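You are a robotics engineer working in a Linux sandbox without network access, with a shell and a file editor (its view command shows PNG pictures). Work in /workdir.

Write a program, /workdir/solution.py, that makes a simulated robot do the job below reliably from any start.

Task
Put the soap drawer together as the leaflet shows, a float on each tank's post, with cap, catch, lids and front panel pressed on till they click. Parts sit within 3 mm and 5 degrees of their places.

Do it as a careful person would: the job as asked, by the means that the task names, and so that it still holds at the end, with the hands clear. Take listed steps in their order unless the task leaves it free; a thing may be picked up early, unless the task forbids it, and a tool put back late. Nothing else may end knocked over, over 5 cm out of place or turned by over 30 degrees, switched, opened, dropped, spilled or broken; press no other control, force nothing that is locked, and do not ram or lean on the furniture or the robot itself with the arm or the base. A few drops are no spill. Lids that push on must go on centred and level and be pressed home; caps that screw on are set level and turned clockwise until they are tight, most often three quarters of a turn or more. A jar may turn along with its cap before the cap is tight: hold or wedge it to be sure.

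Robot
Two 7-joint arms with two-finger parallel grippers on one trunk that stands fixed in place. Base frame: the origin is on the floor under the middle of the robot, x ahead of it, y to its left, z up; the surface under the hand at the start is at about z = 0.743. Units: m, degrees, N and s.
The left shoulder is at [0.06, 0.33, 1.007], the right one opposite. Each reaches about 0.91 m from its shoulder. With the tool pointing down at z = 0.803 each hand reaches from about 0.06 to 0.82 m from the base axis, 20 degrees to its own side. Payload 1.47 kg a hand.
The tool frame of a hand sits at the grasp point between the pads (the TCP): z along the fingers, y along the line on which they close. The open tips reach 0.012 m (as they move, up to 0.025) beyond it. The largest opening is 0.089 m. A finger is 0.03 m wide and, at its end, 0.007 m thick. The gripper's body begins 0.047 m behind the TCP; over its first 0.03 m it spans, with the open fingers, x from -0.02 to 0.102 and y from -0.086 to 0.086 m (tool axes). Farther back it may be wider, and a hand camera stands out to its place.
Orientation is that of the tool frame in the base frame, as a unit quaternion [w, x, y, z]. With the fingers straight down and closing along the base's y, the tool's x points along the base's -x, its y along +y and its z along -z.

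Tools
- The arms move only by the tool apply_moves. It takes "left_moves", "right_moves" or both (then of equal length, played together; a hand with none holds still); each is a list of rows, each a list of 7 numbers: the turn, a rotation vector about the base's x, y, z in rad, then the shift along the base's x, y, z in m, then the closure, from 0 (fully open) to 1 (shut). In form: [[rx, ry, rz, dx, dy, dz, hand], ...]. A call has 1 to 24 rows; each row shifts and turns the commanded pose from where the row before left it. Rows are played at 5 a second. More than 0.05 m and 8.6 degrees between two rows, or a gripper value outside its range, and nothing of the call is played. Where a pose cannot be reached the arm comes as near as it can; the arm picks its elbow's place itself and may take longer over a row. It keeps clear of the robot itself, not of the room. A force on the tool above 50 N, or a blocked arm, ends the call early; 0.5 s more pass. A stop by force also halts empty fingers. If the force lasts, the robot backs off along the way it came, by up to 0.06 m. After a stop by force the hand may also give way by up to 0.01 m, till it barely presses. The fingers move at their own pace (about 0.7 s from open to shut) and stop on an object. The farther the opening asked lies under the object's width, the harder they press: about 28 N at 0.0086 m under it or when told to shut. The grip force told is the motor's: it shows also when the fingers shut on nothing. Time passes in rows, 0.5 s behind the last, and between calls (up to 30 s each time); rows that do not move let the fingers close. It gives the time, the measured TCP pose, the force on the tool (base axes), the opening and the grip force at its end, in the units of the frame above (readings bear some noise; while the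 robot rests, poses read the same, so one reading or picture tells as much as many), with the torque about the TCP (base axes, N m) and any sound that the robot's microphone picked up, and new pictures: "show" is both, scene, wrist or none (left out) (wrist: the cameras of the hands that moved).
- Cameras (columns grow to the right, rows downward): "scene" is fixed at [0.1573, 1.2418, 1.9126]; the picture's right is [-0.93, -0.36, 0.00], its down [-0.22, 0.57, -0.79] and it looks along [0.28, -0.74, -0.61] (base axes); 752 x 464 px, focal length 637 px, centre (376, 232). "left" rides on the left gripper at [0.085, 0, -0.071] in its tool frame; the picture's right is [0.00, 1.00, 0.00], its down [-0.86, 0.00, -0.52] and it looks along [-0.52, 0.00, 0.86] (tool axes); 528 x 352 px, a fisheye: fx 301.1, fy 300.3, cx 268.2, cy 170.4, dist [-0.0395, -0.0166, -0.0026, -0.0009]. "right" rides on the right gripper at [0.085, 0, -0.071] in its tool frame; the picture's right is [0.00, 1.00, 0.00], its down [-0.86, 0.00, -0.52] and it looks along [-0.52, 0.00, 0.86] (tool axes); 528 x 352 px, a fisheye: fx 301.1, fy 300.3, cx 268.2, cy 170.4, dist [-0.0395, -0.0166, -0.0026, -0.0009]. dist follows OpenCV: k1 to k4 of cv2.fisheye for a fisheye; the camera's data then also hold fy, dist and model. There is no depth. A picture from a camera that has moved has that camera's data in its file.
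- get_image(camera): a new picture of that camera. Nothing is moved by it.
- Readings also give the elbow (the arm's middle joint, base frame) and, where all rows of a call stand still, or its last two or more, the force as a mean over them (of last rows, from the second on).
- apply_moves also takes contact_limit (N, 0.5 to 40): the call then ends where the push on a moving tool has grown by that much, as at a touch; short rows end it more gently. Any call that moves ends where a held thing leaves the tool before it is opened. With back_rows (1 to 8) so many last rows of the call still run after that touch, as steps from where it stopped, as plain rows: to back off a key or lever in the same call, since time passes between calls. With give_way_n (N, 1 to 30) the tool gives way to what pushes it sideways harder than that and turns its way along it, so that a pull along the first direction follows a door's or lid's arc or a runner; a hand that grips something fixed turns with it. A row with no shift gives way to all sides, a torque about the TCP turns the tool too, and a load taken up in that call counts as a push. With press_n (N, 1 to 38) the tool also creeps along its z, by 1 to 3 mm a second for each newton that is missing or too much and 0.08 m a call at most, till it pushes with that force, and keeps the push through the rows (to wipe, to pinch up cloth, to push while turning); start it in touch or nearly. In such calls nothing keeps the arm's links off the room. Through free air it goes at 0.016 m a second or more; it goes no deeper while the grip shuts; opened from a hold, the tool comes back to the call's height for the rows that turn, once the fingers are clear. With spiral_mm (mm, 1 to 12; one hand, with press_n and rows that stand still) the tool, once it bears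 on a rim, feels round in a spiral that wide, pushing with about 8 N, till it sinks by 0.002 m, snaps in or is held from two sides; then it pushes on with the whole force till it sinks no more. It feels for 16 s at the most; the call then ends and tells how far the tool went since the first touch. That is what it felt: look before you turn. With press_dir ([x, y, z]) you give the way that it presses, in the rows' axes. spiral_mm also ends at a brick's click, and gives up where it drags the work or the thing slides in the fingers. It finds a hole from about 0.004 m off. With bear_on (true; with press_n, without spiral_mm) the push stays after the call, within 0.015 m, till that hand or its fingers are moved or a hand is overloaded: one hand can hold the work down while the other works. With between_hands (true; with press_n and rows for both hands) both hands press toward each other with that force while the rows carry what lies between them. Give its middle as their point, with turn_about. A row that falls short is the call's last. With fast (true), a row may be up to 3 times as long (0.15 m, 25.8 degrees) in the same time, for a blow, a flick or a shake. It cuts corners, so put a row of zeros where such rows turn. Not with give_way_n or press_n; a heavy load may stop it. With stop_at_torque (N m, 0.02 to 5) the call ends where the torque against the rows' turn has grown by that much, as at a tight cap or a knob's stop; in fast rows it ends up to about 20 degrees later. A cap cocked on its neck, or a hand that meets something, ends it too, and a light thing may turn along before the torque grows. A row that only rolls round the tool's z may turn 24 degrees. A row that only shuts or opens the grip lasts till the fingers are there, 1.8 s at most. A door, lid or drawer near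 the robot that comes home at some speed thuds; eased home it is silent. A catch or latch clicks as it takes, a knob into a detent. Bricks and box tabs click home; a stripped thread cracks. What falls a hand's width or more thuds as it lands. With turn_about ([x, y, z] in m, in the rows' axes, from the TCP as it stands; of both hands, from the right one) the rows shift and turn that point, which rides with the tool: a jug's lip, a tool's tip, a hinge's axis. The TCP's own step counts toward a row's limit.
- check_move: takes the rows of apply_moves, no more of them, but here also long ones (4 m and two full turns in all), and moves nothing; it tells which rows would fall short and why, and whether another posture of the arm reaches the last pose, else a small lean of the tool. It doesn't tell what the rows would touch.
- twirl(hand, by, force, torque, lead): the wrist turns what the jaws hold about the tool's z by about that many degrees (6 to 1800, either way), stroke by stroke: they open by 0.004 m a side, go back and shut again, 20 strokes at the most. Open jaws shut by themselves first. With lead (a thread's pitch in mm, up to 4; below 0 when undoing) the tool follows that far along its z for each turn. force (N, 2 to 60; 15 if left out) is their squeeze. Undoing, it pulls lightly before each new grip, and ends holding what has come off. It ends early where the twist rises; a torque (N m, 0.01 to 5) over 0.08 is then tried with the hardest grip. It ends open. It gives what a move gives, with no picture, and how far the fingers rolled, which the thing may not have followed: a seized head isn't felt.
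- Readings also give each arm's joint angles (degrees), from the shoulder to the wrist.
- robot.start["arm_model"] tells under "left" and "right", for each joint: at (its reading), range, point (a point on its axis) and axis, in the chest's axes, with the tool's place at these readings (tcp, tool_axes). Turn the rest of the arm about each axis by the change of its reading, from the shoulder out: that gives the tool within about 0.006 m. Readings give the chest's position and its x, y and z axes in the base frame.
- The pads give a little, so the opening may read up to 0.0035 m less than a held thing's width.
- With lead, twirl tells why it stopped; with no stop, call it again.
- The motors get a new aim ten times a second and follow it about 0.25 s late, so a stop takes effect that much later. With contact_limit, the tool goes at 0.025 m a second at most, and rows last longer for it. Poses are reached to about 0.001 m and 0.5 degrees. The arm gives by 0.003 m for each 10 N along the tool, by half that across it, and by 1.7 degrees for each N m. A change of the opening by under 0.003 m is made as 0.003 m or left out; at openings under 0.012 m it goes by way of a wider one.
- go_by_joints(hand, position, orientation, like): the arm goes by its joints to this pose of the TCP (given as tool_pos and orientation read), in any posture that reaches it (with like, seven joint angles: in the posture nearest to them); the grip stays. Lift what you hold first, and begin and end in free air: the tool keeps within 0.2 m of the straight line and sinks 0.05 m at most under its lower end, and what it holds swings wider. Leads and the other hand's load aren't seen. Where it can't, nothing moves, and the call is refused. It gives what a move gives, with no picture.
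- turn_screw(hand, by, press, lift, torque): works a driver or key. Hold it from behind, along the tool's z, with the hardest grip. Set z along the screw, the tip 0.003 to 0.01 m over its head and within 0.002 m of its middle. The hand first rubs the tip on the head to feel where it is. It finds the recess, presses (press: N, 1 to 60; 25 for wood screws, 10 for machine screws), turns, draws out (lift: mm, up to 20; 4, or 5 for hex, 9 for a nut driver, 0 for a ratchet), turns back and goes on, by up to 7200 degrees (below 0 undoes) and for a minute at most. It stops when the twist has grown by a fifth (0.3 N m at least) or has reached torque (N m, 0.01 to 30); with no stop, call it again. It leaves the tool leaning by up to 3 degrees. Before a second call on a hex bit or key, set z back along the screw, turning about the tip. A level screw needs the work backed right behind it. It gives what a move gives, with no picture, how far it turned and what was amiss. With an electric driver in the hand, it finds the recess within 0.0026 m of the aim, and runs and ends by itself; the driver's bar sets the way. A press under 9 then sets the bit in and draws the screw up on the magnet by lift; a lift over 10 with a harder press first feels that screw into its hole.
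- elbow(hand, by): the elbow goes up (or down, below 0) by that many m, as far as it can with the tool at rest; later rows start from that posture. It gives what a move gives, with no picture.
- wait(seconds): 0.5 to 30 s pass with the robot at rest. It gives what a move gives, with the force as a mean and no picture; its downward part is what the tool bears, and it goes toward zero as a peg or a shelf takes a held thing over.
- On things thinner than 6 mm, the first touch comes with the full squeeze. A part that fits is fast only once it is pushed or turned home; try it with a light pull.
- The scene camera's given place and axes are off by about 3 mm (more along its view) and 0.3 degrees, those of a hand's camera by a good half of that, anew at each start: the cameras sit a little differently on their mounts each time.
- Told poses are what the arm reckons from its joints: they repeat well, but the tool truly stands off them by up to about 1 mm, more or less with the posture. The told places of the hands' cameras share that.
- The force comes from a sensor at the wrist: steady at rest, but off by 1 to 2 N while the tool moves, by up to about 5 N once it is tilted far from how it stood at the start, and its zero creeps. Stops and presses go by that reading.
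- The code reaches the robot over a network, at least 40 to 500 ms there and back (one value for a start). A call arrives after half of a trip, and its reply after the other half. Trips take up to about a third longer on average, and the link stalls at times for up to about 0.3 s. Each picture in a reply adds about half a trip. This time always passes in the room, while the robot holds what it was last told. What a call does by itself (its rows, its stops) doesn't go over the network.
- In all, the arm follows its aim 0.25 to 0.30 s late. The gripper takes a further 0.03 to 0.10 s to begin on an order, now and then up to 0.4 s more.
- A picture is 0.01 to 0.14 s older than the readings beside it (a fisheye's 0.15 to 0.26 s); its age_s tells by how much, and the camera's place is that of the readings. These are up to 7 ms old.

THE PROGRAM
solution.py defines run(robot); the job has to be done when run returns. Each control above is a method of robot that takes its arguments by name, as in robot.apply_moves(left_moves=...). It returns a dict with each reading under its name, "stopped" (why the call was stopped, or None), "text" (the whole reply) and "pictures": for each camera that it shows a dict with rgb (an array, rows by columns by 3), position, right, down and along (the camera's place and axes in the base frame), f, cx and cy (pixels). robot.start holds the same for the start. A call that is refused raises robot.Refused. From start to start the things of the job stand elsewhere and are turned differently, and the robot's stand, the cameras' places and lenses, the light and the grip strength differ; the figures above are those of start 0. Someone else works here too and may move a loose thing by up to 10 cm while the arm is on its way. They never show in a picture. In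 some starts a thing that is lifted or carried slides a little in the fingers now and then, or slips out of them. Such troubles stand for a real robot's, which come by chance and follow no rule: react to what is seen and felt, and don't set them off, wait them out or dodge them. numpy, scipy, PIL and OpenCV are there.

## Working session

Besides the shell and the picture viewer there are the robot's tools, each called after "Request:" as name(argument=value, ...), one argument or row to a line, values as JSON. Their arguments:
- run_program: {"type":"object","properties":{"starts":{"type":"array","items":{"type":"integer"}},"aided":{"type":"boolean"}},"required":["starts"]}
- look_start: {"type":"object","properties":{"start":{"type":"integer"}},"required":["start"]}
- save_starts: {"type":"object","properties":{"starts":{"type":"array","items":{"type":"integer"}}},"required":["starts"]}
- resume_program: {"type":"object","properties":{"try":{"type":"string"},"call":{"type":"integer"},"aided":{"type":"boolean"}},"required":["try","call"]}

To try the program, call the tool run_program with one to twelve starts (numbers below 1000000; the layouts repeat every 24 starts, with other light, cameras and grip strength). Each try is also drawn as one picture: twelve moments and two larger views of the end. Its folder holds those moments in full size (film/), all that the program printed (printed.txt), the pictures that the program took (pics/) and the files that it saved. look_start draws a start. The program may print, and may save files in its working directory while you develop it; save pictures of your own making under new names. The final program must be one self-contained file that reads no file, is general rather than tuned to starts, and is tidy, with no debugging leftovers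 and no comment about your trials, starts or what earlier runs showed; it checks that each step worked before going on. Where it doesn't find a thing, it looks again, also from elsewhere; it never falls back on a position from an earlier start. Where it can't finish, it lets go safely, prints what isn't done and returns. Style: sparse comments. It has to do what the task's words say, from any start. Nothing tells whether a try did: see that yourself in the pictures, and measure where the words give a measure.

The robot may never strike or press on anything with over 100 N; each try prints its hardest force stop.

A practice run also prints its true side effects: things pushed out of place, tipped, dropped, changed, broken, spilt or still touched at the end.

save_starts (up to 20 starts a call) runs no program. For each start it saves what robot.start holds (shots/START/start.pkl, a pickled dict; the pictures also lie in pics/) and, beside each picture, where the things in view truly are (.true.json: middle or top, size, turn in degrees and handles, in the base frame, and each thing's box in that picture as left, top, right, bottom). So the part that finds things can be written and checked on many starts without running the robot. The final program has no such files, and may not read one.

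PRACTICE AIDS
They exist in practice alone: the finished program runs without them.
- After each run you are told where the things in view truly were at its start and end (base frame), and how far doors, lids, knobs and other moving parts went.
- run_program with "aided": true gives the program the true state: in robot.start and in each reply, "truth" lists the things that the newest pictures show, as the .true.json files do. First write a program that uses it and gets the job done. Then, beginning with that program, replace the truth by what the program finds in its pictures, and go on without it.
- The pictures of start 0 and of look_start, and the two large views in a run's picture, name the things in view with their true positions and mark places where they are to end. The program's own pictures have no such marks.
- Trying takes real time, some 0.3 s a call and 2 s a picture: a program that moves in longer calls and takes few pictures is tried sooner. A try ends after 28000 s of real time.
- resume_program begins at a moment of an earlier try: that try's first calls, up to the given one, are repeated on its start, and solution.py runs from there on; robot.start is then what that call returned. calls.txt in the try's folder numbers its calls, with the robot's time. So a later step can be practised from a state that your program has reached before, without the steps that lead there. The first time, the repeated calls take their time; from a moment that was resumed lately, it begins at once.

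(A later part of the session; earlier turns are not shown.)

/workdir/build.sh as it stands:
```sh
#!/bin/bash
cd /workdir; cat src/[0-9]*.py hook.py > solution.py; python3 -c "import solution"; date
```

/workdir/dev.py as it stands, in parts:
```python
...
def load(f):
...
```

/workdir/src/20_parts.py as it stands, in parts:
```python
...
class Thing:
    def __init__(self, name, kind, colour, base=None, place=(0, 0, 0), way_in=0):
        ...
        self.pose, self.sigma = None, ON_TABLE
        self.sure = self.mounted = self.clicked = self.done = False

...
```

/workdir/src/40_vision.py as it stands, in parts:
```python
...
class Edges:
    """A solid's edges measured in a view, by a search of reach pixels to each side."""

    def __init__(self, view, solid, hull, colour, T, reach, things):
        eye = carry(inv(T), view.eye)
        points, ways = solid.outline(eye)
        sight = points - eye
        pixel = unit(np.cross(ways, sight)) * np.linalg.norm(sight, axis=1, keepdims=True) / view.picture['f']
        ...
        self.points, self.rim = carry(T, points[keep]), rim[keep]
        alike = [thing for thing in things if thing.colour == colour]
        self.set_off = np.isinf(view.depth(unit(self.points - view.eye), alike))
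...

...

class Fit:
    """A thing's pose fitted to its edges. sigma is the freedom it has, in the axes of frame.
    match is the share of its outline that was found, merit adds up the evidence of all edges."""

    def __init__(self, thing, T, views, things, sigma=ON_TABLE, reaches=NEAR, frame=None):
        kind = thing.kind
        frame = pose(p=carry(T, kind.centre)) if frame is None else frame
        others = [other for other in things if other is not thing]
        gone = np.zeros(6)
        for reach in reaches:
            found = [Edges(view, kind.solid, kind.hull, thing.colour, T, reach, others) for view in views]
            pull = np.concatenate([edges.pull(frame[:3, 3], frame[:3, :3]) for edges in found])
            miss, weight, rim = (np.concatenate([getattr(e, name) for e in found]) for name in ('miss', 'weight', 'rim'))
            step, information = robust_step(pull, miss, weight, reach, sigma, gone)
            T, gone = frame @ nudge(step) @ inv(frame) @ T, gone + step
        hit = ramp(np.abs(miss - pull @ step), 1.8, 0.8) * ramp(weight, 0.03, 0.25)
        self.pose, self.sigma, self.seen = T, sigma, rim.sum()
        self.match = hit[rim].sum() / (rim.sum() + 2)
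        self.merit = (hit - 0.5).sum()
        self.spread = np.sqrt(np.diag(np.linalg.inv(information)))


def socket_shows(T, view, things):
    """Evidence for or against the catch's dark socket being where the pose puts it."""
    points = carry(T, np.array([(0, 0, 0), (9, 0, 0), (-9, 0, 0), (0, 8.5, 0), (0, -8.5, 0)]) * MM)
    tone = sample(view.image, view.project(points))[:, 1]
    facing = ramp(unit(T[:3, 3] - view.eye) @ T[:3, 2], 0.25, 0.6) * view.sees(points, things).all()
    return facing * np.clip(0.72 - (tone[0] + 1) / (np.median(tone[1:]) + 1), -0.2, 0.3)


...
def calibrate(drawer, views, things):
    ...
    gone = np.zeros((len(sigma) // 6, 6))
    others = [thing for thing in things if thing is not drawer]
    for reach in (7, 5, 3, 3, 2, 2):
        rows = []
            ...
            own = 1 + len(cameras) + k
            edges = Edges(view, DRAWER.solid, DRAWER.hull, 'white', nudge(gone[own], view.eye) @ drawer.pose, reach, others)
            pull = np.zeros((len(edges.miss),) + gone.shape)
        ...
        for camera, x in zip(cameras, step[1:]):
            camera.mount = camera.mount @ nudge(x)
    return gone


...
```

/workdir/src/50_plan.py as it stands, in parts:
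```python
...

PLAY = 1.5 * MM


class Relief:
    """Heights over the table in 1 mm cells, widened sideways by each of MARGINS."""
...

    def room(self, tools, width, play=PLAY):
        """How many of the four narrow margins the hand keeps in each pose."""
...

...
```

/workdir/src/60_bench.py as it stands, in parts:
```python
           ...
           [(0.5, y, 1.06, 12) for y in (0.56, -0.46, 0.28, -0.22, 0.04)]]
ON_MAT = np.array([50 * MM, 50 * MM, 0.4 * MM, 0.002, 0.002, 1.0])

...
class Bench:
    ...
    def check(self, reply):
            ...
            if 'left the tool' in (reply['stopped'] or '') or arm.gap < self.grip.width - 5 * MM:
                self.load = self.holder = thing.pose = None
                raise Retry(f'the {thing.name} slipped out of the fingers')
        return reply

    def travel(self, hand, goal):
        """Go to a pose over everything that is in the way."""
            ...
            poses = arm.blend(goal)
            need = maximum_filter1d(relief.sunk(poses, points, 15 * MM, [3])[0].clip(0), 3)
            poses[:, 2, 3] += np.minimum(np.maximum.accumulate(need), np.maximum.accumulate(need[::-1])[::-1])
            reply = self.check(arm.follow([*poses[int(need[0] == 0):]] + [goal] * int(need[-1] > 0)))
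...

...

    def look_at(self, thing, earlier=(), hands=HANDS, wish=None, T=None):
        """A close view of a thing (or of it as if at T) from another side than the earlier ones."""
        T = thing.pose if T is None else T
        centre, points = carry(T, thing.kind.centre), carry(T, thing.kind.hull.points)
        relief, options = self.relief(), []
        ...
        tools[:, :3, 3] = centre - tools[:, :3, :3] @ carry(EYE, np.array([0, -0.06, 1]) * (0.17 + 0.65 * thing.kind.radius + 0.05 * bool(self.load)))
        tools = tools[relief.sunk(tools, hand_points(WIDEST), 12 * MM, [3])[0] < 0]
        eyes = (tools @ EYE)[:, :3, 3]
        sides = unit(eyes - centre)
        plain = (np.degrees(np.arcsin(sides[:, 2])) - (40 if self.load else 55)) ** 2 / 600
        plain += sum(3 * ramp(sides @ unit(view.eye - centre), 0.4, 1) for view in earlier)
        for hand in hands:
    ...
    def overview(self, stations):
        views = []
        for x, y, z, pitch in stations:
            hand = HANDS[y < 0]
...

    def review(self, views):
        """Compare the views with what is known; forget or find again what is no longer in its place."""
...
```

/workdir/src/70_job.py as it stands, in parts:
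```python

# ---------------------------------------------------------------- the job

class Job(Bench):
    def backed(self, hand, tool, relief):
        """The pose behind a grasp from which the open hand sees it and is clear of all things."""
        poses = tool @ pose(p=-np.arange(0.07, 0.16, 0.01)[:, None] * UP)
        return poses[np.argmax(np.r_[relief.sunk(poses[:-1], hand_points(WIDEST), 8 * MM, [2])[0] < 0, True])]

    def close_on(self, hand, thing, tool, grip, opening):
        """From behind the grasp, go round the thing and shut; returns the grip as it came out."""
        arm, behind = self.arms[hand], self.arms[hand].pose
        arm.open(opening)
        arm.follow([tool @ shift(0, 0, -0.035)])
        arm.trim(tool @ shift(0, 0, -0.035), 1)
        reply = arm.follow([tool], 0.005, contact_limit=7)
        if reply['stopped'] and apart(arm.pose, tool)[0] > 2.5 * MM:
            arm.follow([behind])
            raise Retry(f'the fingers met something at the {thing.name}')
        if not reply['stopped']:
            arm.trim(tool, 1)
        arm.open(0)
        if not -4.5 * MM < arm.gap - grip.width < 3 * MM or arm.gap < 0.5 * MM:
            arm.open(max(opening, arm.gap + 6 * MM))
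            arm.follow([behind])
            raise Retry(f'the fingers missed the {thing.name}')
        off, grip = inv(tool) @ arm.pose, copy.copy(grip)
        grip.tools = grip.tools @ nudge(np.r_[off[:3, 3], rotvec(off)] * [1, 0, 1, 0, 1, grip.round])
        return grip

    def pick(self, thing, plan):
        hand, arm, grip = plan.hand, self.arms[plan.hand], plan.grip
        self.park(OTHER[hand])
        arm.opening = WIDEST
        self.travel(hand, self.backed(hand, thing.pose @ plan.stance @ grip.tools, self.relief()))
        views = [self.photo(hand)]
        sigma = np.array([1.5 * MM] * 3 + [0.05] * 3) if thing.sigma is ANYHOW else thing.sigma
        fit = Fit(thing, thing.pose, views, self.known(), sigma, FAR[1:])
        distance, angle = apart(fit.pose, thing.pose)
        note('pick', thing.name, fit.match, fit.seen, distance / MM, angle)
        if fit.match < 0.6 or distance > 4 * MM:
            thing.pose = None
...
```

View /workdir/v/a.png

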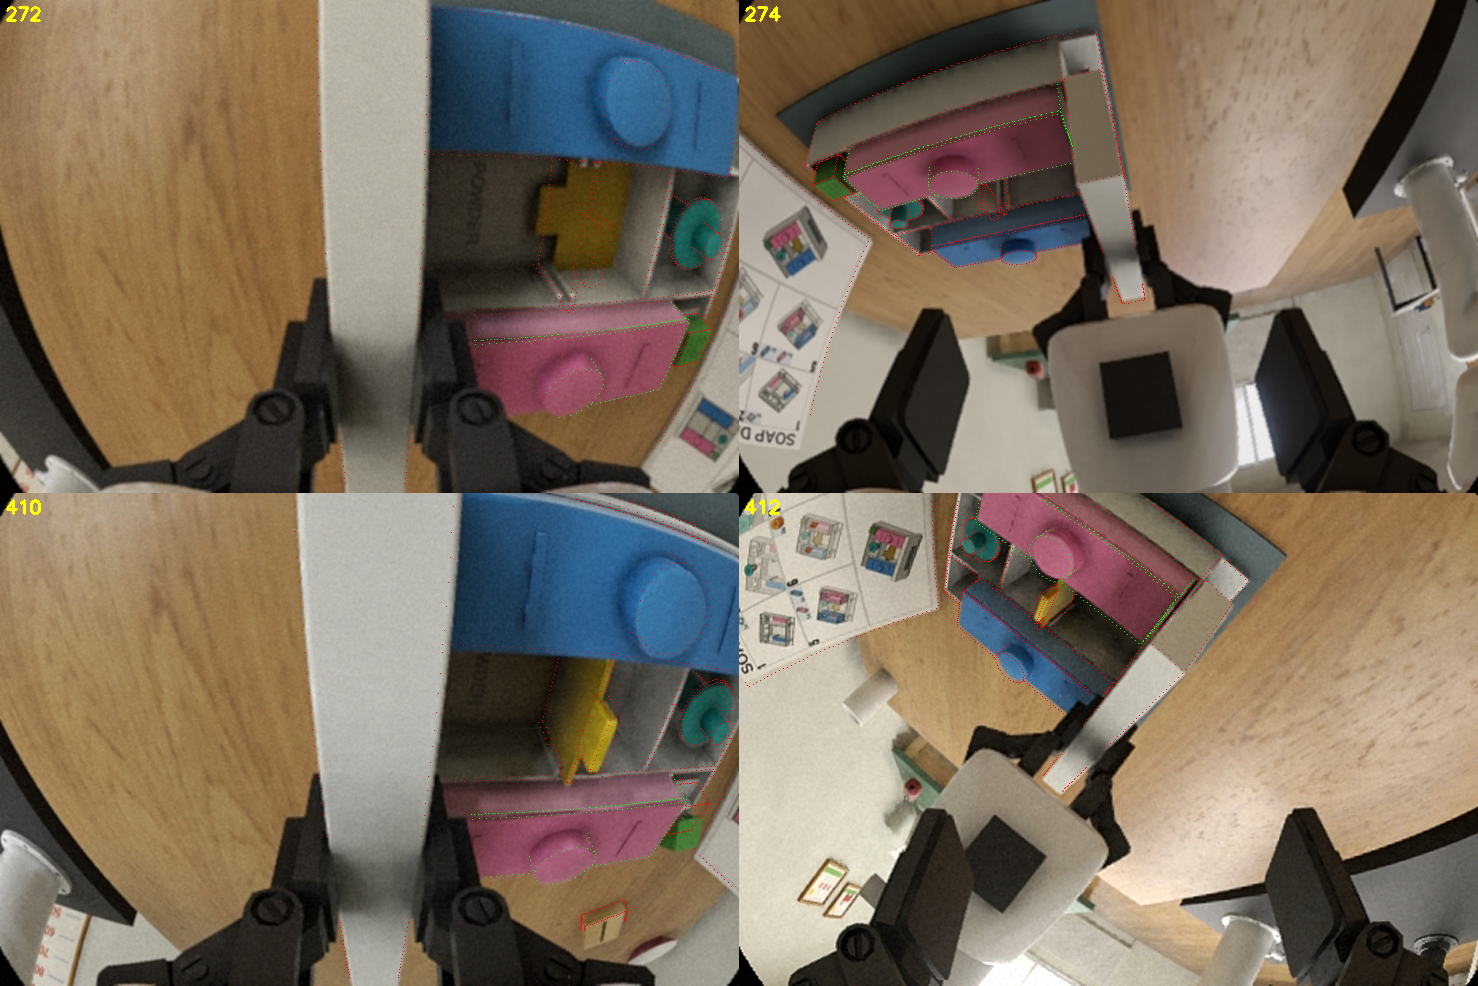

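```bash
cd /workdir && python3 - <<'E'
from ed import ed
import re
s=open('src/40_vision.py').read()
a=s.index('class Fit:'); b=s.index('def socket_shows')
s=s[:a]+'''class Fit:
    """A thing's pose fitted to its edges and those of all mounted on it. sigma is the freedom it has, in the
    axes of frame. match is the share of the outline that was found, merit adds up the evidence of all edges."""

    def __init__(self, thing, T, views, things, sigma=ON_TABLE, reaches=NEAR, frame=None):
        frame = pose(p=carry(T, thing.kind.centre)) if frame is None else frame
        riders = [other for other in things if other.mounted and thing in (other.base, other.base.base)]
        others = [other for other in things if other is not thing and other not in riders]
        places = [np.eye(4)] + [inv(thing.pose) @ rider.pose for rider in riders]
        group, gone = [copy.copy(member) for member in [thing] + riders], np.zeros(6)
        for reach in reaches:
            for member, place in zip(group, places):
                member.pose = T @ place
            found = [Edges(view, member, member.pose, reach, others + group) for member in group for view in views]
            pull = np.concatenate([edges.pull(frame[:3, 3], frame[:3, :3]) for edges in found])
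            miss, weight, rim = (np.concatenate([getattr(e, name) for e in found]) for name in ('miss', 'weight', 'rim'))
            trust = np.concatenate([np.full(len(e.miss), 1 if k < len(views) else 0.3) for k, e in enumerate(found)])
            step, information = robust_step(pull, miss, weight * trust, reach, sigma, gone)
            T, gone = frame @ nudge(step) @ inv(frame) @ T, gone + step
        hit = ramp(np.abs(miss - pull @ step), 1.8, 0.8) * ramp(weight, 0.03, 0.25)
        self.pose, self.sigma, self.seen = T, sigma, rim.sum()
        self.match = hit[rim].sum() / (rim.sum() + 2)
        self.merit = (hit - 0.5).sum()
        self.spread = np.sqrt(np.diag(np.linalg.inv(information)))


'''+s[b:]
open('src/40_vision.py','w').write(s)
ed('src/40_vision.py',
'''    """A solid's edges measured in a view, by a search of reach pixels to each side."""

    def __init__(self, view, solid, hull, colour, T, reach, things):
        eye = carry(inv(T), view.eye)
        points, ways = solid.outline(eye)
''','''    """The edges of a thing at T measured in a view, by a search of reach pixels to each side."""

    def __init__(self, view, thing, T, reach, things):
        eye, hull, colour = carry(inv(T), view.eye), thing.kind.hull, thing.colour
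        things = [other for other in things if other is not thing]
        points, ways = thing.kind.solid.outline(eye)
''',
"alike = [thing for thing in things if thing.colour == colour]","alike = [other for other in things if other.colour == colour]",
"""    others = [thing for thing in things if thing is not drawer]
""","",
"Edges(view, DRAWER.solid, DRAWER.hull, 'white', nudge(gone[own], view.eye) @ drawer.pose, reach, others)","Edges(view, drawer, nudge(gone[own], view.eye) @ drawer.pose, reach, things)",
"""nudge(x)
    return gone
""","""nudge(x)
""")

ed('src/50_plan.py',
'''    def room(self, tools, width, play=PLAY):''','''    def lift(self, poses, points, margin):
        return self.sunk(poses, points, margin, [-1])[0]

    def room(self, tools, width, play=PLAY):''')
s=open('src/50_plan.py').read()
s+='''

def touch_choice(thing, others, table):
    """The best way to lay the shut finger tips on the middle of a thing: cost, hand and tool pose."""
    points, own = hand_points(0.0), Relief([thing], table)
    tools = POINTINGS[lean(POINTINGS) > 140]
    offsets = grid(*[np.arange(-12, 13, 4) * MM] * 2, [0])
    tools = (pose(p=thing.centre + offsets)[:, None] @ tools @ shift(0, 0, -tip(0))).reshape(-1, 4, 4)
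    tools[:, 2, 3] += own.sunk(tools, points, 0, [0])[0]
    ends = carry(tools, tip(0) * UP[None])[:, 0]
    cost = (np.linalg.norm((ends - thing.centre)[:, :2], axis=1) / 0.008) ** 2 + ((180 - lean(tools)) / 20) ** 2
    cost += (thing.kind.solid.distance(carry(inv(thing.pose), ends)) / 0.004) ** 2
    cost += np.array([np.inf, 1.0, 0])[(Relief(others, table).sunk(tools, points, 2 * MM, [0, 1]) < 0).sum(0)]
    cost = np.array([cost + strain(hand, tools) for hand in HANDS])
    hand, k = np.unravel_index(cost.argmin(), cost.shape)
    return cost.min(), HANDS[hand], tools[k]


def way_out(thing, others, relief):
    """The level shift that best brings a hemmed-in thing to where it can be gripped, or None."""
    grips, points = grips_for(thing.kind), carry(thing.pose, thing.kind.solid.points)
    grips = grips[RANDOM.permutation(len(grips.cost))[:1500]]
    points = points[points[:, 2] > points[:, 2].min() + 1.5 * MM] + 2 * MM * UP

    def gaps(way):
        return np.min([other.kind.solid.distance(carry(inv(other.pose), points + way)) for other in others], axis=0)

    best, least = (np.inf, None), np.minimum(gaps(0 * UP) - 0.5 * MM, 0)
    for direction in ROUND[::2, :3, 0]:
        for length in np.arange(2, 50, 2):
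            if (gaps(direction * length * MM) < least).sum() > 2:
                break
            if length % 8 == 0:
                there = copy.copy(thing)
                there.pose = moved(thing.pose, direction * length * MM)
                cost = (pick_choices(there, grips, relief).best + grips.cost).min() + length / 25
                best = min(best, (cost, direction * length * MM), key=lambda option: option[0])
    return best[1]
'''
s=s.replace("PLAY = 1.5 * MM\n","""PLAY = 1.5 * MM
TILTS = [np.zeros(3)] + [np.radians(tilt) * T[:3, 0] for tilt in (12, 24, 36, 48) for T in ROUND[::2]]
POINTINGS = np.array([tool_pose((0, 0, 0), yaw, tilt) for tilt in TILTS for yaw in range(0, 360, 15)])
""")
open('src/50_plan.py','w').write(s)

s=open('src/60_bench.py').read()
s=re.sub(r'TILTS = .*\nPOINTINGS = .*\n','',s)
a=s.index('    def review(self, views):')
s=s[:a]+'''    def track_drawer(self, views):
        """Bring the drawer's pose up to date; tells whether the views show it."""
        drawer = self.drawer
        fit = Fit(drawer, drawer.pose, views, self.known(), ON_MAT, FAR)
        if fit.match < 0.6 and fit.seen > 60:
            riders = [part for part in self.parts if part.mounted or part is self.load]
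            fit = max(fit, find_drawer(drawer, views, self.table, riders, ON_MAT), key=lambda fit: fit.merit)
        note('drawer', fit.match, fit.seen, (fit.pose - drawer.pose)[:3, 3] / MM, apart(fit.pose, drawer.pose)[1], fit.spread[:2] / MM)
        shown = fit.match > 0.6 and fit.spread[:2].max() < 0.6 * MM
        if shown:
            self.put(drawer, fit.pose)
        return shown

    def register(self, view):
        """Take the arm's own error out of a view, so that it agrees with where the drawer is."""
        sigma = np.array([2 * MM] * 3 + [0.003] * 3)
        fit = Fit(self.drawer, self.drawer.pose, [view], self.known(), sigma, FAR[1:], pose(p=view.eye))
        if fit.match > 0.6:
            view.told = self.drawer.pose @ inv(fit.pose) @ view.told
        return view

    def review(self, views):
        """Follow the loose parts that the views show, and forget those that have left their places."""
        for thing in self.parts:
            if thing.pose is not None and not thing.mounted:
                fit = Fit(thing, thing.pose, views, self.known(), thing.sigma, FAR[1:])
                if fit.seen < 20 + 500 * thing.kind.radius:
                    continue
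                if fit.match < 0.45:
                    thing.pose = None
                elif fit.match > 0.7 and apart(fit.pose, thing.pose)[0] > 3 * MM + 3 * fit.spread[:3].max():
                    thing.pose = fit.pose

    def search(self, wanted):
        """Look over the table, then into the drawer and the tanks, till the wanted thing shows."""
        hollow = [thing for thing in self.known() if thing.kind in (DRAWER, TANK)]
        views = []
        for place in SURVEYS[:1] + hollow + SURVEYS[1:]:
            if place in SURVEYS:
                views = self.overview(place)
                self.track_drawer(views)
                self.review(views)
            elif place.pose is not None:
                views = []
                for _ in range(3):
                    views += self.look_at(place, views, steep=70)
            self.find_missing(views)
            if wanted.pose is not None:
                return
        raise Retry(f'the {wanted.name} is nowhere in sight')

    def inspect(self, thing):
        """Make sure how a thing lies, by close views from several sides."""
        views = self.look_at(thing)
        for _ in range(3):
            views += self.look_at(thing, views)
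            if not views:
                raise Retry(f'the {thing.name} is out of reach')
            if self.track_drawer(views[:1]):
                views[-1] = self.register(views[-1])
            thing.pose = None
            self.review(views)
            fit = find_part(thing, views, self.known(), self.table)
            if not fit:
                raise Retry(f'the {thing.name} is not where it was seen')
            self.adopt(thing, fit, views)
            if thing.sure or len(views) > 2 and len(thing.kind.twins) == 1:
                break
        thing.sure = True
        self.find_missing(views)
'''
open('src/60_bench.py','w').write(s)
ed('src/60_bench.py',
"ON_MAT = ","HEADROOM = 0.088\nON_MAT = ",
"""            need = maximum_filter1d(relief.sunk(poses, points, 15 * MM, [3])[0].clip(0), 3)
""","""            need = relief.lift(poses, points, 12 * MM)
            if np.linalg.norm((goal - arm.pose)[:2, 3]) > 0.03:
                need = np.maximum(need, self.table + HEADROOM - carry(poses, points)[..., 2].min(1))
            need = maximum_filter1d(need.clip(0), 3)
""",
"hands=HANDS, wish=None, T=None):\n        \"\"\"A close view of a thing (or of it as if at T) from another side than the earlier ones.\"\"\"\n        T = thing.pose if T is None else T\n        centre, points = carry(T, thing.kind.centre), carry(T, thing.kind.hull.points)",
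"hands=HANDS, wish=None, steep=55):\n        \"\"\"A close view of a thing from another side than the earlier ones, in a list.\"\"\"\n        centre, points = thing.centre, carry(thing.pose, thing.kind.hull.points)",
"relief.sunk(tools, hand_points(WIDEST), 12 * MM, [3])[0] < 0","relief.lift(tools, hand_points(WIDEST), 12 * MM) < 0",
"""        plain = (np.degrees(np.arcsin(sides[:, 2])) - (40 if self.load else 55)) ** 2 / 600
""","""        plain = (np.degrees(np.arcsin(sides[:, 2])) - steep) ** 2 / 600
        if self.load:
            plain += 5 * ramp(np.abs(sides @ self.arms[self.holder].pose[:3, 1]), 0.6, 0)
""",
"""        views = []
        for place in SURVEYS[:1]""","""        for place in SURVEYS[:1]""")
open('src/70_job.py','w').write('''

# ---------------------------------------------------------------- the job

FINGER_PLAY = np.array([1.6, 1.6, 3, 5, 9]) * MM
PECKS = np.array([(0, 0), (1.1, 0), (-1.1, 0), (0, 0.8), (0, -0.8), (1, 0.8), (-1, -0.8), (1, -0.8), (-1, 0.8)]) * MM
IN_BAY = np.array([0.5 * MM, 0.5 * MM, 0.2 * MM, 0.002, 0.002, 0.005])
NEARBY = np.array([1.5 * MM] * 3 + [0.03] * 3)


class Job(Bench):
    shunned = ()

    def backed(self, tool):
        """The pose behind a grasp from which the open hand sees it and is clear of all things."""
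        poses = tool @ pose(p=-np.arange(0.07, 0.16, 0.01)[:, None] * UP)
        return poses[np.argmax(np.r_[self.relief().lift(poses[:-1], hand_points(WIDEST), 8 * MM) < 0, True])]

    def go_behind(self, hand, thing, tool):
        """Go behind a pose at a thing and look; returns that pose, corrected by where the thing is seen."""
        self.park(OTHER[hand])
        self.arms[hand].opening = WIDEST
        self.travel(hand, self.backed(tool))
        views, before = [self.photo(hand)], thing.pose
        fit = Fit(thing, before, views, self.known(), NEARBY if thing.sigma is ANYHOW else thing.sigma, FAR[1:])
        distance, angle = apart(fit.pose @ shift(*thing.kind.centre), before @ shift(*thing.kind.centre))
        note('behind', thing.name, fit.match, fit.seen, distance / MM, angle)
        if fit.match < 0.4 + 50 * min(distance, 6 * MM):
            thing.pose = None
            self.find_missing(views)
            thing.sure = False
            raise Retry(f'the {thing.name} is not where it was')
        thing.pose = fit.pose
        if distance > 4 * MM or angle > 8:
            raise Retry(f'the {thing.name} has shifted')
        return fit.pose @ inv(before) @ tool

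    def close_on(self, hand, thing, tool, grip, opening):
        """From behind the grasp, go round the thing and shut; returns the grip as it came out."""
        arm, behind = self.arms[hand], self.arms[hand].pose
        arm.open(opening)
        reply = arm.follow([tool @ shift(0, 0, -0.05)])
        arm.trim(tool @ shift(0, 0, -0.05), 1)
        reply = arm.follow([tool], 0.005, contact_limit=7)
        if not reply['stopped']:
            arm.trim(tool, 1)
        elif (inv(tool) @ arm.pose)[2, 3] < -3 * MM:
            note('met', (inv(tool) @ arm.pose)[:3, 3] / MM)
            arm.follow([tool @ shift(0, 0, -0.05), behind])
            raise Retry(f'the fingers met something at the {thing.name}')
        arm.open(0)
        note('gap', arm.gap / MM, grip.width / MM, arm.read('force'))
        if not -4 * MM < arm.gap - grip.width < 3 * MM or arm.gap < 0.8 * MM:
            arm.open(max(opening, arm.gap + 4 * MM))
            arm.follow([tool @ shift(0, 0, -0.05), behind])
            raise Retry(f'the fingers missed the {thing.name}')
        off, grip = inv(tool) @ arm.pose, copy.copy(grip)
        grip.tools = grip.tools @ nudge(np.r_[off[:3, 3], rotvec(off)] * [1, 0, 1, 0, 1, grip.round])
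        return grip

    def pick(self, thing, plan):
        arm, grip = self.arms[plan.hand], plan.grip
        tool = self.go_behind(arm.hand, thing, thing.pose @ plan.stance @ grip.tools)
        play = 22 * MM if lean(plan.stance) % 179 > 2 else FINGER_PLAY[self.relief(thing).room(tool[None], grip.width)[0]]
        self.shunned += (tool,)
        self.grip = self.close_on(arm.hand, thing, tool, grip, grip.width + 2 * play)
        self.shunned = self.shunned[:-1]
        self.load, self.holder = thing, arm.hand
        if thing.kind is CATCH and grip.width > 23 * MM and abs(arm.gap - grip.width) > 1.2 * MM:
            # Only its width tells the catch's long side from its short one.
            self.grip.tools, self.grip.width = turn('z', 90) @ self.grip.tools, 50 * MM - grip.width
            self.grip.contact = carry(turn('z', 90), grip.contact)
        self.check(arm.step(15 * MM * UP, step=0.008))
        if self.grip.width != grip.width:
            raise Retry(f'the {thing.name} lay the other way round')

    def let_go(self):
        """Open the fingers a little and draw them back."""
        arm, thing = self.arms[self.holder], self.load
        self.load = self.holder = None
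        arm.open(arm.gap + 2 * FINGER_PLAY[self.relief(thing).room(arm.pose[None], self.grip.width)[0]])
        arm.follow([arm.pose @ shift(0, 0, -back) for back in (0.005, 0.015, 0.035)] + [self.backed(arm.pose)])
        arm.open(WIDEST)

    def measure_load(self, views):
        """Fit how the load sits between the pads; tells whether it was found, and whether that is beyond doubt."""
        thing, grip, tool = self.load, self.grip, self.arms[self.holder].pose
        frame, others = pose(tool[:3, :3], carry(thing.pose, grip.contact)), self.known(thing)
        snug = np.array([0.6 * MM, 0.4 * MM, 0.6 * MM, 0.008, 0.02, 0.04 if grip.round else 0.008])
        slid = np.array([8 * MM, 0.4 * MM, 8 * MM, 0.01, 0.3, 0.3 if grip.round else 0.01])
        score = Shadow(thing, views, thing.centre, others)
        poses = frame @ nudge(RANDOM.normal(size=(1500, 6)) * slid * RANDOM.uniform(0, 1, (1500, 1))) @ inv(frame) @ thing.pose
        fit = Fit(thing, thing.pose, views, others, snug, NEAR, frame)
        loose = max((Fit(thing, T, views, others, slid, FAR, frame) for T in (thing.pose, poses[score(poses).argmax()])),
                    key=lambda fit: fit.merit)
        has_slid = loose.merit > fit.merit + 4 + 0.04 * fit.seen
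        note('load', len(views), fit.match, round(fit.merit), loose.match, round(loose.merit), fit.seen, loose.spread[[0, 2]] / MM, 'SLID' * int(has_slid), *[np.r_[(inv(frame) @ f.pose @ inv(thing.pose) @ frame)[:3, 3] / MM, np.degrees(rotvec(inv(frame) @ f.pose @ inv(thing.pose) @ frame))] for f in (fit, loose)])
        fit = loose if has_slid else fit
        if fit.match > 0.5:
            thing.pose = fit.pose
            grip.tools, grip.contact = inv(fit.pose) @ tool, carry(inv(fit.pose), frame[:3, 3])
        return fit.match > 0.5, fit.match > 0.6 and not has_slid and loose.spread[[0, 2]].max() < 1.5 * MM

    def pass_over(self, thing, plan):
        giver, taker = self.arms[plan.hand], self.arms[OTHER[plan.hand]]
        self.travel(giver.hand, plan.air @ self.grip.tools)
        views = [self.photo(giver.hand)]
        self.measure_load(views)
        taker.opening = WIDEST
        for back in (0.15, 0.08):
            self.travel(taker.hand, thing.pose @ plan.turn @ plan.last_grip.tools @ shift(0, 0, -back))
        try:
            if not self.measure_load(views + [self.photo(taker.hand)])[0]:
                raise Retry(f'the {thing.name} does not sit in the hand as it should')
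            tool = thing.pose @ plan.turn @ plan.last_grip.tools
            grip = self.close_on(taker.hand, thing, tool, plan.last_grip, plan.last_grip.width + 14 * MM)
            giver.open(self.grip.width + 12 * MM)
            self.holder, self.grip = taker.hand, grip
        finally:
            free = giver if self.holder == taker.hand else taker
            free.follow([free.pose @ shift(0, 0, -back) for back in (0.01, 0.03, 0.15)])
            self.park(free.hand)

    def set_down(self, T):
        """Lower the load onto the table in this pose."""
        arm, thing = self.arms[self.holder], self.load
        self.travel(arm.hand, moved(T @ self.grip.tools, 0.05 * UP))
        found = self.measure_load([self.photo(arm.hand)])[0]
        self.check(arm.follow([moved(T @ self.grip.tools, 0.045 * UP)]))
        self.check(arm.step(-0.05 * UP, step=0.004, contact_limit=4))
        self.let_go()
        thing.sigma = ON_TABLE
        thing.sure = found and apart(thing.pose, T)[0] < 4 * MM and lean(T) < 3

    def put_aside(self):
        thing = self.load
        self.park(OTHER[self.holder])
        spots = self.relief(thing).free_spots(thing.kind.radius, self.drawer)
        poses = np.array([thing.kind.grounded(shift(*spot) @ spun @ moved(thing.pose, -thing.centre), self.table)
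                          for spot in spots for spun in ROUND[::3]])
        self.set_down(poses[strain(self.holder, poses @ self.grip.tools).argmin()])
        thing.sure = False

    def line_up(self, thing, place, doubt):
        """Hover over the seat and measure both the load and what it goes on; in doubt the other hand looks too."""
        hand, goal = self.holder, thing.base.pose @ place
        self.travel(hand, moved(goal @ self.grip.tools, (self.table + HEADROOM - thing.seat[2, 3]) * UP))
        views = [self.photo(hand)]
        drawer_found = self.track_drawer(views)
        found, clear = self.measure_load(views)
        if doubt or not (clear and drawer_found):
            for view in self.look_at(thing, views, [OTHER[hand]], steep=40):
                views.append(self.register(view) if drawer_found else view)
                drawer_found = drawer_found or self.track_drawer([view])
                found = self.measure_load(views)[0] or clear
                self.park(OTHER[hand])
        if thing.base is not self.drawer:
            fit = Fit(thing.base, thing.base.pose, views, self.known(), IN_BAY)
            note('tank', fit.match, fit.seen, (fit.pose - thing.base.pose)[:3, 3] / MM)
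            self.put(thing.base, fit.pose)
        note('TRUTH', thing)
        return found and drawer_found

    def enter(self, thing, place, short):
        """Lower the load till it is short of its seat by that much, feeling for the way in; tells whether it went in."""
        arm, clicks = self.arms[self.holder], self.link.clicks

        def sink():
            self.check(arm.step((short - thing.height - 1.5 * MM) * UP, step=0.003, contact_limit=4))
            note('sink', thing.off_seat(thing.pose)[0] / MM, arm.read('force'))
            return thing.height < max(0.6 * thing.way_in, short + MM) or self.link.clicks > clicks

        for peck in PECKS if thing.kind is FLAP else PECKS[:1]:
            mouth = moved(thing.base.pose @ shift(*peck, 0) @ place @ self.grip.tools, (thing.way_in + 6 * MM) * UP)
            self.check(arm.follow([moved(mouth, max(arm.pose[2, 3] - mouth[2, 3], 0) * UP), mouth], 0.02))
            arm.trim(mouth)
            self.check(self.link.reading)
            if sink():
                return True
        if thing.kind is FLAP:
            return False
        self.check(arm.rest(4, press_n=9, press_dir=[0, 0, -1], spiral_mm=3))
        note('spiral', thing.off_seat(thing.pose)[0] / MM, arm.read('force'))
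        self.check(arm.rest(3, press_n=1, press_dir=[0, 0, -1]))
        return self.link.clicks > clicks or sink()

    def press(self, arm, forces):
        """Push down ever harder till it clicks, yielding sideways so that the drawer stays put."""
        way = unit(0.25 * unit((SHOULDER[arm.hand] - arm.pose[:3, 3]) * [1, 1, 0]) - UP)
        zero, clicks, rows, yielded = arm.read('force'), self.link.clicks, np.zeros((6, 6)), np.zeros(3)
        for force in forces:
            yielded += rows[0, 3:]
            self.check(arm.play(rows, press_n=force, press_dir=way.tolist()))
            note('press', force, arm.read('force'), self.load.off_seat(self.load.pose)[0] / MM if self.load else '')
            rows[0, 3:] = np.clip((arm.read('force') - zero) * [1, 1, 0], -8, 8) * 0.12 * MM
            if self.link.clicks > clicks:
                break
        rows[0, 3:] = -yielded
        self.check(arm.play(rows, press_n=1, press_dir=way.tolist()))
        note('ease', arm.read('force'))

    def insert(self, thing, plan):
        arm, clicks = self.arms[self.holder], self.link.clicks
        short = thing.off_seat(plan.goal)[0][2]
        place = inv(thing.base.pose) @ moved(plan.goal, -short * UP)
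        for doubt in (thing.kind is FLAP, True, True):
            if self.line_up(thing, place, doubt) and self.enter(thing, place, short):
                break
            self.check(arm.step(8 * MM * UP, step=0.004))
        else:
            self.put_aside()
            raise Retry(f'the {thing.name} did not go in')
        if thing.kind.clicks and self.link.clicks == clicks:
            self.press(arm, (13, 22, 30, 38))
        thing.clicked = self.link.clicks > clicks
        self.let_go()
        self.confirm(thing, arm.hand)

    def lay_tips_on(self, thing):
        cost, hand, tool = touch_choice(thing, self.known(thing), self.table)
        if cost == np.inf:
            raise Retry(f'the fingers cannot get at the {thing.name}')
        arm, tool = self.arms[hand], self.go_behind(hand, thing, tool)
        arm.open(0)
        arm.follow([moved(tool, 0.05 * UP)])
        arm.trim(moved(tool, 0.05 * UP), 1)
        arm.follow([moved(tool, -0.005 * UP)], 0.004, contact_limit=4)
        note('tips', cost, (arm.pose - tool)[:3, 3] / MM)
        return arm

    def withdraw(self, arm):
        arm.follow([moved(arm.pose, height * UP) for height in (0.005, 0.02, 0.08)])
        arm.open(WIDEST)

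    def push_home(self, thing):
        """Press a part that has stopped short of its seat with the finger tips."""
        arm, clicks = self.lay_tips_on(thing), self.link.clicks
        self.press(arm, (13, 22, 30, 38) if thing.kind.clicks else (6,))
        thing.clicked |= self.link.clicks > clicks
        thing.pushes += 1
        self.withdraw(arm)
        self.confirm(thing, arm.hand)

    def drag_free(self, thing):
        """Slide a thing that no grip fits into the open, with the finger tips on top of it."""
        way = way_out(thing, self.known(thing), self.relief(thing))
        if way is None:
            way = 0.012 * ROUND[RANDOM.integers(len(ROUND)), :3, 0]
        note('drag', way / MM)
        arm = self.lay_tips_on(thing)
        arm.step(way, step=0.003, press_n=4, press_dir=[0, 0, -1])
        self.withdraw(arm)
        thing.pose, thing.sure = moved(thing.pose, way), False

    def confirm(self, thing, hand):
        """Look whether a part sits in its place; if not, find where it is."""
        def seated(fit):
            way, angle = thing.off_seat(fit.pose)
            note('confirm', fit.match, fit.seen, way / MM, angle)
            return np.linalg.norm(way) < 2.5 * MM and (lean(inv(thing.seat) @ fit.pose) % 176 if len(thing.kind.same) > 2 else angle) < 4

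        thing.pose, thing.sigma, thing.sure = thing.seat, ANYHOW, True
        views = [self.photo(hand)]
        self.track_drawer(views)
        thing.pose = thing.seat
        for more in (True, True, False):
            fit = Fit(thing, thing.seat, views, self.known(), NEARBY * 0.5)
            if seated(fit) and fit.match > 0.65 and fit.seen > 15:
                break
            if more:
                views += map(self.register, self.look_at(thing, views, steep=70 if thing.kind is FLOAT else 55))
        else:
            fit = find_part(thing, views, self.known(thing), self.table)
            if not (seated(fit) if fit else thing.clicked):
                thing.pose, thing.clicked = None, False
                if fit:
                    self.adopt(thing, fit, views)
                raise Retry(f'the {thing.name} is not in its place')
        note('TRUTH', thing)
        if thing.kind.clicks and not thing.clicked and thing.pushes < 2:
            raise Retry(f'the {thing.name} has not clicked')
        thing.mounted = True

    def advance(self, thing):
        """Take the thing one leg of its way."""
        if not self.load:
            if thing.pose is None:
                self.search(thing)
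            if not thing.sure:
                self.inspect(thing)
            way, angle = thing.off_seat(thing.pose)
            if np.hypot(*way[:2]) < 2.5 * MM and angle < 9 and way[2] < 0.8 * thing.way_in and thing.pushes < 2:
                return self.push_home(thing)
        plan = Plan(thing, self.relief(thing), self.drawer, self.load and (self.holder, self.grip), self.shunned)
        if plan.cost == np.inf:
            return self.put_aside() if self.load else self.drag_free(thing)
        note('PLAN', thing.name, plan.cost, plan.hand, 'seat' if plan.seats else 'table', 'air' * (plan.air is not None), 'tilts', round(180 - lean(thing.pose @ plan.stance @ plan.grip.tools)), round(180 - lean(plan.goal @ plan.last_grip.tools)), 'w', plan.grip.width / MM)
        if not self.load:
            self.pick(thing, plan)
        if plan.air is not None:
            self.pass_over(thing, plan)
        return self.insert(thing, plan) if plan.seats else self.set_down(plan.goal)

    def share_floats(self):
        """Give each tank the float on its own side."""
        a, b = (part for part in self.parts if part.kind is FLOAT)
        if a.pose is not None and b.pose is not None and (a.centre - b.centre)[1] * (a.seat - b.seat)[1, 3] < 0:
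            (a.pose, a.sigma, a.sure), (b.pose, b.sigma, b.sure) = (b.pose, b.sigma, b.sure), (a.pose, a.sigma, a.sure)

    def persist(self, step, finished, tries):
        for _ in range(tries):
            try:
                step()
            except (Retry, self.link.robot.Refused) as trouble:
                print(f'Trying again: {trouble}.')
            if finished():
                return True
        return False

    def assemble(self):
        if self.persist(self.first_look, lambda: self.drawer.sure, 3):
            self.share_floats()
            for thing in self.parts:
                self.shunned = ()
                if not self.persist(lambda: self.advance(thing), lambda: thing.mounted, 14):
                    break
        if self.load:
            self.persist(self.put_aside, lambda: not self.load, 3)
        for hand in HANDS:
            self.persist(lambda: self.park(hand), lambda: True, 1)
        for thing in self.parts:
            if not thing.mounted:
                print(f'Not done: the {thing.name} is not fitted.')
            elif thing.kind.clicks and not thing.clicked:
                print(f'Not sure: the {thing.name} sits in its place, but no click was heard.')


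def run(robot):
    Job(robot).assemble()
''')
ed('src/20_parts.py',"self.sure = self.mounted = self.clicked = self.done = False","self.sure = self.mounted = self.clicked = False\n        self.pushes = 0")
ed('src/60_bench.py',"""            thing.pose = None
        self.find_missing(views)

    def find_missing""","""            thing.pose = None
        self.find_missing(views)
        self.drawer.sure = True

    def find_missing""")
ed('src/70_job.py',"        reply = arm.follow([tool @ shift(0, 0, -0.05)])\n","        arm.follow([tool @ shift(0, 0, -0.05)])\n")
E
cat > hook.py <<'E'


import pickle, traceback, time
LOG, PICS, JOB = [], [], []
TRUE={'drawer':'soap drawer','siphon cap':'siphon cap','release catch':'release catch','powder flap':'powder flap','blue tank':'blue detergent tank','pink tank':'pink softener tank','float of the blue tank':'tank float','float of the pink tank':'tank float','blue lid':'blue tank lid','pink lid':'pink tank lid','front panel':'drawer front panel'}
def _true(t):
    cand = [u for u in (PICS and PICS[-1]['truth'] or []) if u['name'] == TRUE[t.name]]
    return min(cand, key=lambda u: np.linalg.norm(t.centre - u['centre'])) if cand and t.pose is not None else None
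def _f(a):
    if isinstance(a, Thing):
        u, d = _true(a), _true(JOB[0].drawer)
        if not u or not d: return '-'
        e = [(carry(t.pose, t.kind.solid.centre) - v['centre']) / MM for t, v in ((a, u), (JOB[0].drawer, d))]
        return f"rel {_f(e[0] - e[1])} drawer {_f(e[1])} yaw {wrap(u['yaw'] - d['yaw']):.0f} tilt {u['tilt']}"
    if isinstance(a, (float, np.floating)): return f'{a:.2f}'
    if isinstance(a, np.ndarray): return '[' + ' '.join(f'{v:.1f}' for v in a.ravel()).replace('-0.0', '0').replace(' 0.0', ' 0') + ']'
    return str(a).replace('\n', '|')
def note(*a): LOG.append(f'{JOB[0].link.count:3d} ' + ' '.join(map(_f, a)))
_print = print
def print(*a): _print(*a); note('##', *a)
_call, _photo, _run, _init = Link.call, Bench.photo, run, Bench.__init__
Link.count = 0
TRACE = []
def call(self, name, **k):
    try: r = _call(self, name, **k)
    except Exception as e: note('REFUSED', name, e); raise
    self.count += 1
    TRACE.append((self.count, name, k, r['text']))
    stop = (r['stopped'] or '').split('): ')[-1]
    if stop and 'as much as was asked' not in stop or r.get('heard'): note('   >', stop[:60], r.get('heard') or '')
    return r
def photo(self, hand):
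    v = _photo(self, hand)
    PICS.append(dict(v.picture, cam=hand, call=self.link.count, tool=self.arms[hand].pose, gap=self.arms[hand].gap, other=(self.arms[OTHER[hand]].gap, self.arms[OTHER[hand]].pose), truth=self.link.reading.get('truth'),
                     poses={t.name: t.pose for t in self.known()}, table=self.table, load=self.load and (self.load.name, self.holder, {k: v for k, v in self.grip.__dict__.items() if k != 'kind'}), mounted=[t.name for t in self.parts if t.mounted]))
    note('photo', len(PICS) - 1, hand, 'j', self.arms[hand].read('joint angles').round().astype(int).tolist())
    return v
def init(self, robot): JOB.append(self); _init(self, robot)
Link.call, Bench.photo, Bench.__init__ = call, photo, init
def run(robot):
    t0 = time.process_time()
    try: _run(robot)
    except Exception: _print(traceback.format_exc()[-900:]); note('CRASH', traceback.format_exc()[-300:])
    note('cpu', time.process_time() - t0, 't', JOB[0].link.reading['t'])
    open('log.txt', 'w').write('\n'.join(LOG) + '\n')
    pickle.dump((PICS, {h: (c.mount, c.white) for h, c in JOB[0].cameras.items()}), open('rec.pkl', 'wb'))
    pickle.dump(TRACE, open('trace.pkl', 'wb'))
E
cat t_plan.py; ./build.sh; python3 t_plan.py "range(24)" | cut -c1-220
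```

```text
from dev import *
import layouts
def world(n):
    th=layouts.things(n); table=th['soap drawer']['foot_top_z'][0]-MAT
    named={'drawer':Thing('drawer',DRAWER,'white')}
    for name,kind,colour,base,place,way in STEPS: named[name]=Thing(name,kind,colour,named[base],place,way)
    fl=sorted([u for k,u in th.items() if k.startswith('tank float')],key=lambda u:-u['centre'][1])
    if abs(wrap(th['soap drawer']['yaw']+90))>90: fl=fl[::-1]
    for t in named.values():
        u=fl.pop(0) if t.kind is FLOAT else th[TRUE[t.name]]
        T=shift(*u['centre'])@turn('z',u['yaw'])@turn('x',u['tilt'])@shift(*-t.kind.solid.centre)
        t.pose=t.kind.grounded(T,table+(MAT if t.kind is DRAWER else SLOT_FLOOR if t.kind is FLAP else 0))
    st=named['stand']=Thing('stand',STAND,'wood'); f=named['powder flap'].pose; st.pose=shift(f[0,3],f[1,3],table)@turn('z',heading(f))
    return named,table
if __name__=='__main__':
  for k in (CAP,CATCH,FLAP,TANK,FLOAT,LID,PANEL): t0=time.time(); print(len(grips_for(k).cost),round(grips_for(k).cost.min(),1),round(time.time()-t0,1),end='; ')
  print()
  for n in eval(sys.argv[1]):
    named,table=world(n); out=[]; t0=time.time()
    for step in STEPS:
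        t=named[step[0]]; relief=Relief([o for o in named.values() if o is not t],table); p=Plan(t,relief,named['drawer'])
        out.append('NONE' if p.cost==np.inf else f"{p.cost:.1f}{p.hand[0]}{'' if p.air is None else 'H'}{'' if p.seats else 'T'} {180-lean(t.pose@p.stance@p.grip.tools):.0f}/{180-lean(p.goal@p.last_grip.tools):.0f} w{p.grip.width*1000:.0f}"); t.pose=t.seat
    print(n,'|'.join(o.ljust(15) for o in out),round(time.time()-t0))
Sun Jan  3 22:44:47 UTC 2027
1338 0.5 0.4; 11200 0.1 0.4; 9784 0.3 0.6; 16522 0.3 4.0; 1920 0.4 0.1; 4572 2.3 0.4; 10928 0.4 0.8; 
0 5.4r 30/45 w16 |1.8l 22/23 w24 |0.4r 8/8 w6    |0.7l 0/0 w49   |0.7r 0/0 w49   |1.9l 0/0 w28   |2.0r 0/0 w28   |4.9r 0/0 w32   |8.0l 30/30 w32 |2.3l 18/8 w20   5
1 5.3r 37/38 w16 |2.6lT 0/0 w24  |0.4r 3/0 w6    |0.7l 0/0 w49   |0.7r 0/0 w49   |1.3l 0/0 w28   |1.3r 0/0 w28   |5.4r 8/8 w32   |5.3l 8/8 w32   |1.5l 11/8 w20   4
2 2.5r 15/15 w16 |0.6l 8/8 w26   |0.4r 8/8 w6    |4.3l 15/15 w2  |0.7r 0/0 w49   |4.1r 15/15 w28 |1.3l 0/0 w28   |8.0r 30/30 w32 |4.9l 0/0 w32   |2.3l 18/8 w20   4
3 2.5r 15/15 w16 |1.7l 15/15 w26 |0.4r 3/0 w6    |1.6l 8/8 w49   |0.7r 0/0 w49   |1.9l 0/0 w28   |1.3r 0/0 w28   |5.9r 8/8 w32   |4.9l 0/0 w32   |1.5l 11/8 w20   4
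4 1.7r 0/0 w16   |3.8l 30/30 w26 |0.6r 15/15 w6  |0.7l 0/0 w49   |0.7r 0/0 w49   |1.3l 0/0 w28   |1.3r 0/0 w28   |4.9r 0/0 w32   |5.7l 8/8 w32   |0.7l 8/8 w20    4
5 6.1rH 0/15 w23 |0.7l 8/8 w26   |1.0r 23/22 w6  |0.7l 0/0 w49   |0.7l 0/0 w49   |1.9l 0/0 w28   |2.4l 7/8 w28   |4.9l 0/0 w32   |4.9l 0/0 w32   |1.5l 11/8 w20   4
6 5.7r 39/38 w16 |2.1l 15/15 w26 |0.4r 3/0 w6    |0.7l 0/0 w49   |0.7r 0/0 w49   |1.9l 0/0 w28   |1.3r 0/0 w28   |4.9r 0/0 w32   |4.9l 0/0 w32   |0.7l 8/8 w20    4
7 3.2r 22/22 w16 |0.5l 0/0 w24   |0.4r 8/8 w6    |1.1l 8/8 w49   |1.0r 8/8 w49   |1.9r 0/0 w28   |1.9l 0/0 w28   |5.0r 0/0 w32   |4.9l 0/0 w32   |10.5lT 8/0 w20  4
8 5.7r 38/38 w16 |1.1l 15/15 w26 |0.6r 15/15 w6  |0.7l 0/0 w49   |0.7r 0/0 w49   |2.1l 0/0 w28   |2.9r 7/8 w28   |8.0r 30/30 w32 |4.9l 0/0 w32   |0.7l 8/8 w20    4
9 1.8r 0/0 w16   |0.6l 8/7 w26   |1.3r 15/15 w6  |4.7l 22/22 w2  |0.7r 0/0 w49   |4.0r 22/22 w28 |1.9l 0/0 w28   |8.0r 30/30 w32 |4.9l 0/0 w32   |4.6l 33/7 w20   4
10 3.2r 22/22 w16 |0.5l 0/0 w26   |0.4r 8/8 w6    |0.7l 0/0 w49   |0.7l 0/0 w49   |1.9r 0/0 w28   |1.9l 0/0 w28   |4.9r 0/0 w32   |4.9l 0/0 w32   |0.7l 8/8 w20    4
11 2.5r 15/15 w16 |2.7lT 0/0 w24  |0.4r 8/8 w6    |0.7l 0/0 w49   |0.7r 0/0 w49   |2.5l 7/8 w28   |2.0r 0/0 w28   |5.4r 8/8 w32   |6.2l 8/8 w32   |2.8l 18/8 w20   4
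12 3.6r 22/22 w16 |1.0l 8/8 w26   |2.5r 18/15 w28 |0.7l 0/0 w49   |0.7l 0/0 w49   |1.9l 0/0 w28   |2.6r 7/8 w28   |8.0l 30/30 w32 |4.9l 0/0 w32   |0.7l 8/8 w20    4
13 3.2r 15/15 w16 |1.0l 15/15 w24 |0.4r 3/0 w6    |0.7l 0/0 w49   |0.9r 8/8 w49   |1.4l 0/0 w28   |5.0r 22/22 w28 |4.9r 0/0 w32   |6.0l 8/8 w32   |0.8l 0/0 w20    4
14 3.2r 22/22 w16 |2.9l 30/30 w26 |2.9r 18/15 w28 |0.7l 0/0 w49   |0.7r 0/0 w49   |2.1l 0/0 w28   |1.6r 0/0 w28   |5.5r 8/8 w32   |5.4l 8/8 w32   |6.0lH 0/0 w70   4
15 2.5r 15/15 w16 |1.2l 15/15 w26 |0.4r 3/0 w6    |0.7l 0/0 w49   |0.7r 0/0 w49   |1.9l 0/0 w28   |2.2r 0/0 w28   |5.5r 8/8 w32   |4.9l 0/0 w32   |1.3l 15/15 w20  4
16 7.0l 39/45 w16 |0.5l 0/0 w26   |0.6r 8/8 w6    |1.1l 8/8 w49   |0.9l 8/8 w49   |1.3r 0/0 w28   |2.1l 0/0 w28   |4.9r 0/0 w32   |4.9l 0/0 w32   |0.7l 8/8 w20    4
17 2.5r 15/15 w16 |1.7l 15/15 w26 |0.4r 3/0 w6    |0.7l 0/0 w49   |0.7r 0/0 w49   |1.4l 0/0 w28   |1.3r 0/0 w28   |4.9r 0/0 w32   |4.9l 0/0 w32   |1.3l 8/8 w20    4
18 6.2r 30/45 w16 |1.8l 22/23 w26 |1.7r 30/30 w6  |0.7l 0/0 w49   |0.7r 0/0 w49   |1.5l 0/0 w28   |1.6r 0/0 w28   |6.2r 8/8 w32   |4.9l 0/0 w32   |0.7l 8/8 w20    4
19 4.9r 22/22 w16 |1.0l 15/15 w26 |0.8r 15/15 w6  |0.7l 0/0 w49   |0.7r 0/0 w49   |1.9l 0/0 w28   |2.8r 8/8 w28   |8.0r 30/30 w32 |4.9l 0/0 w32   |1.0l 8/8 w20    4
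20 5.4r 30/45 w16 |0.5l 0/0 w26   |0.4r 3/0 w6    |0.9l 8/8 w49   |0.7l 0/0 w49   |1.3r 0/0 w28   |1.9l 0/0 w28   |4.9r 0/0 w32   |4.9l 0/0 w32   |5.4l 32/22 w20  4
21 7.8r 33/45 w16 |0.6l 8/8 w26   |4.5rT 18/15 w28|0.7l 0/0 w49   |0.7l 0/0 w49   |1.4l 0/0 w28   |1.9l 0/0 w28   |8.0l 8/8 w32   |4.9l 0/0 w32   |0.7l 8/8 w20    5
22 5.4rH 23/0 w23 |0.9l 15/15 w24 |0.4r 3/0 w6    |0.7l 0/0 w49   |0.7r 0/0 w49   |2.2l 0/0 w28   |1.9r 0/0 w28   |4.9r 0/0 w32   |4.9l 0/0 w32   |0.7l 8/8 w20    5
23 6.5lH 22/15 w23|0.5l 0/0 w24   |4.5rT 26/22 w73|4.0l 0/0 w2    |0.9l 0/0 w49   |2.6l 8/8 w28   |1.9l 0/0 w28   |4.9l 0/0 w32   |4.9l 0/0 w32   |7.6lHT 8/0 w70  5
```

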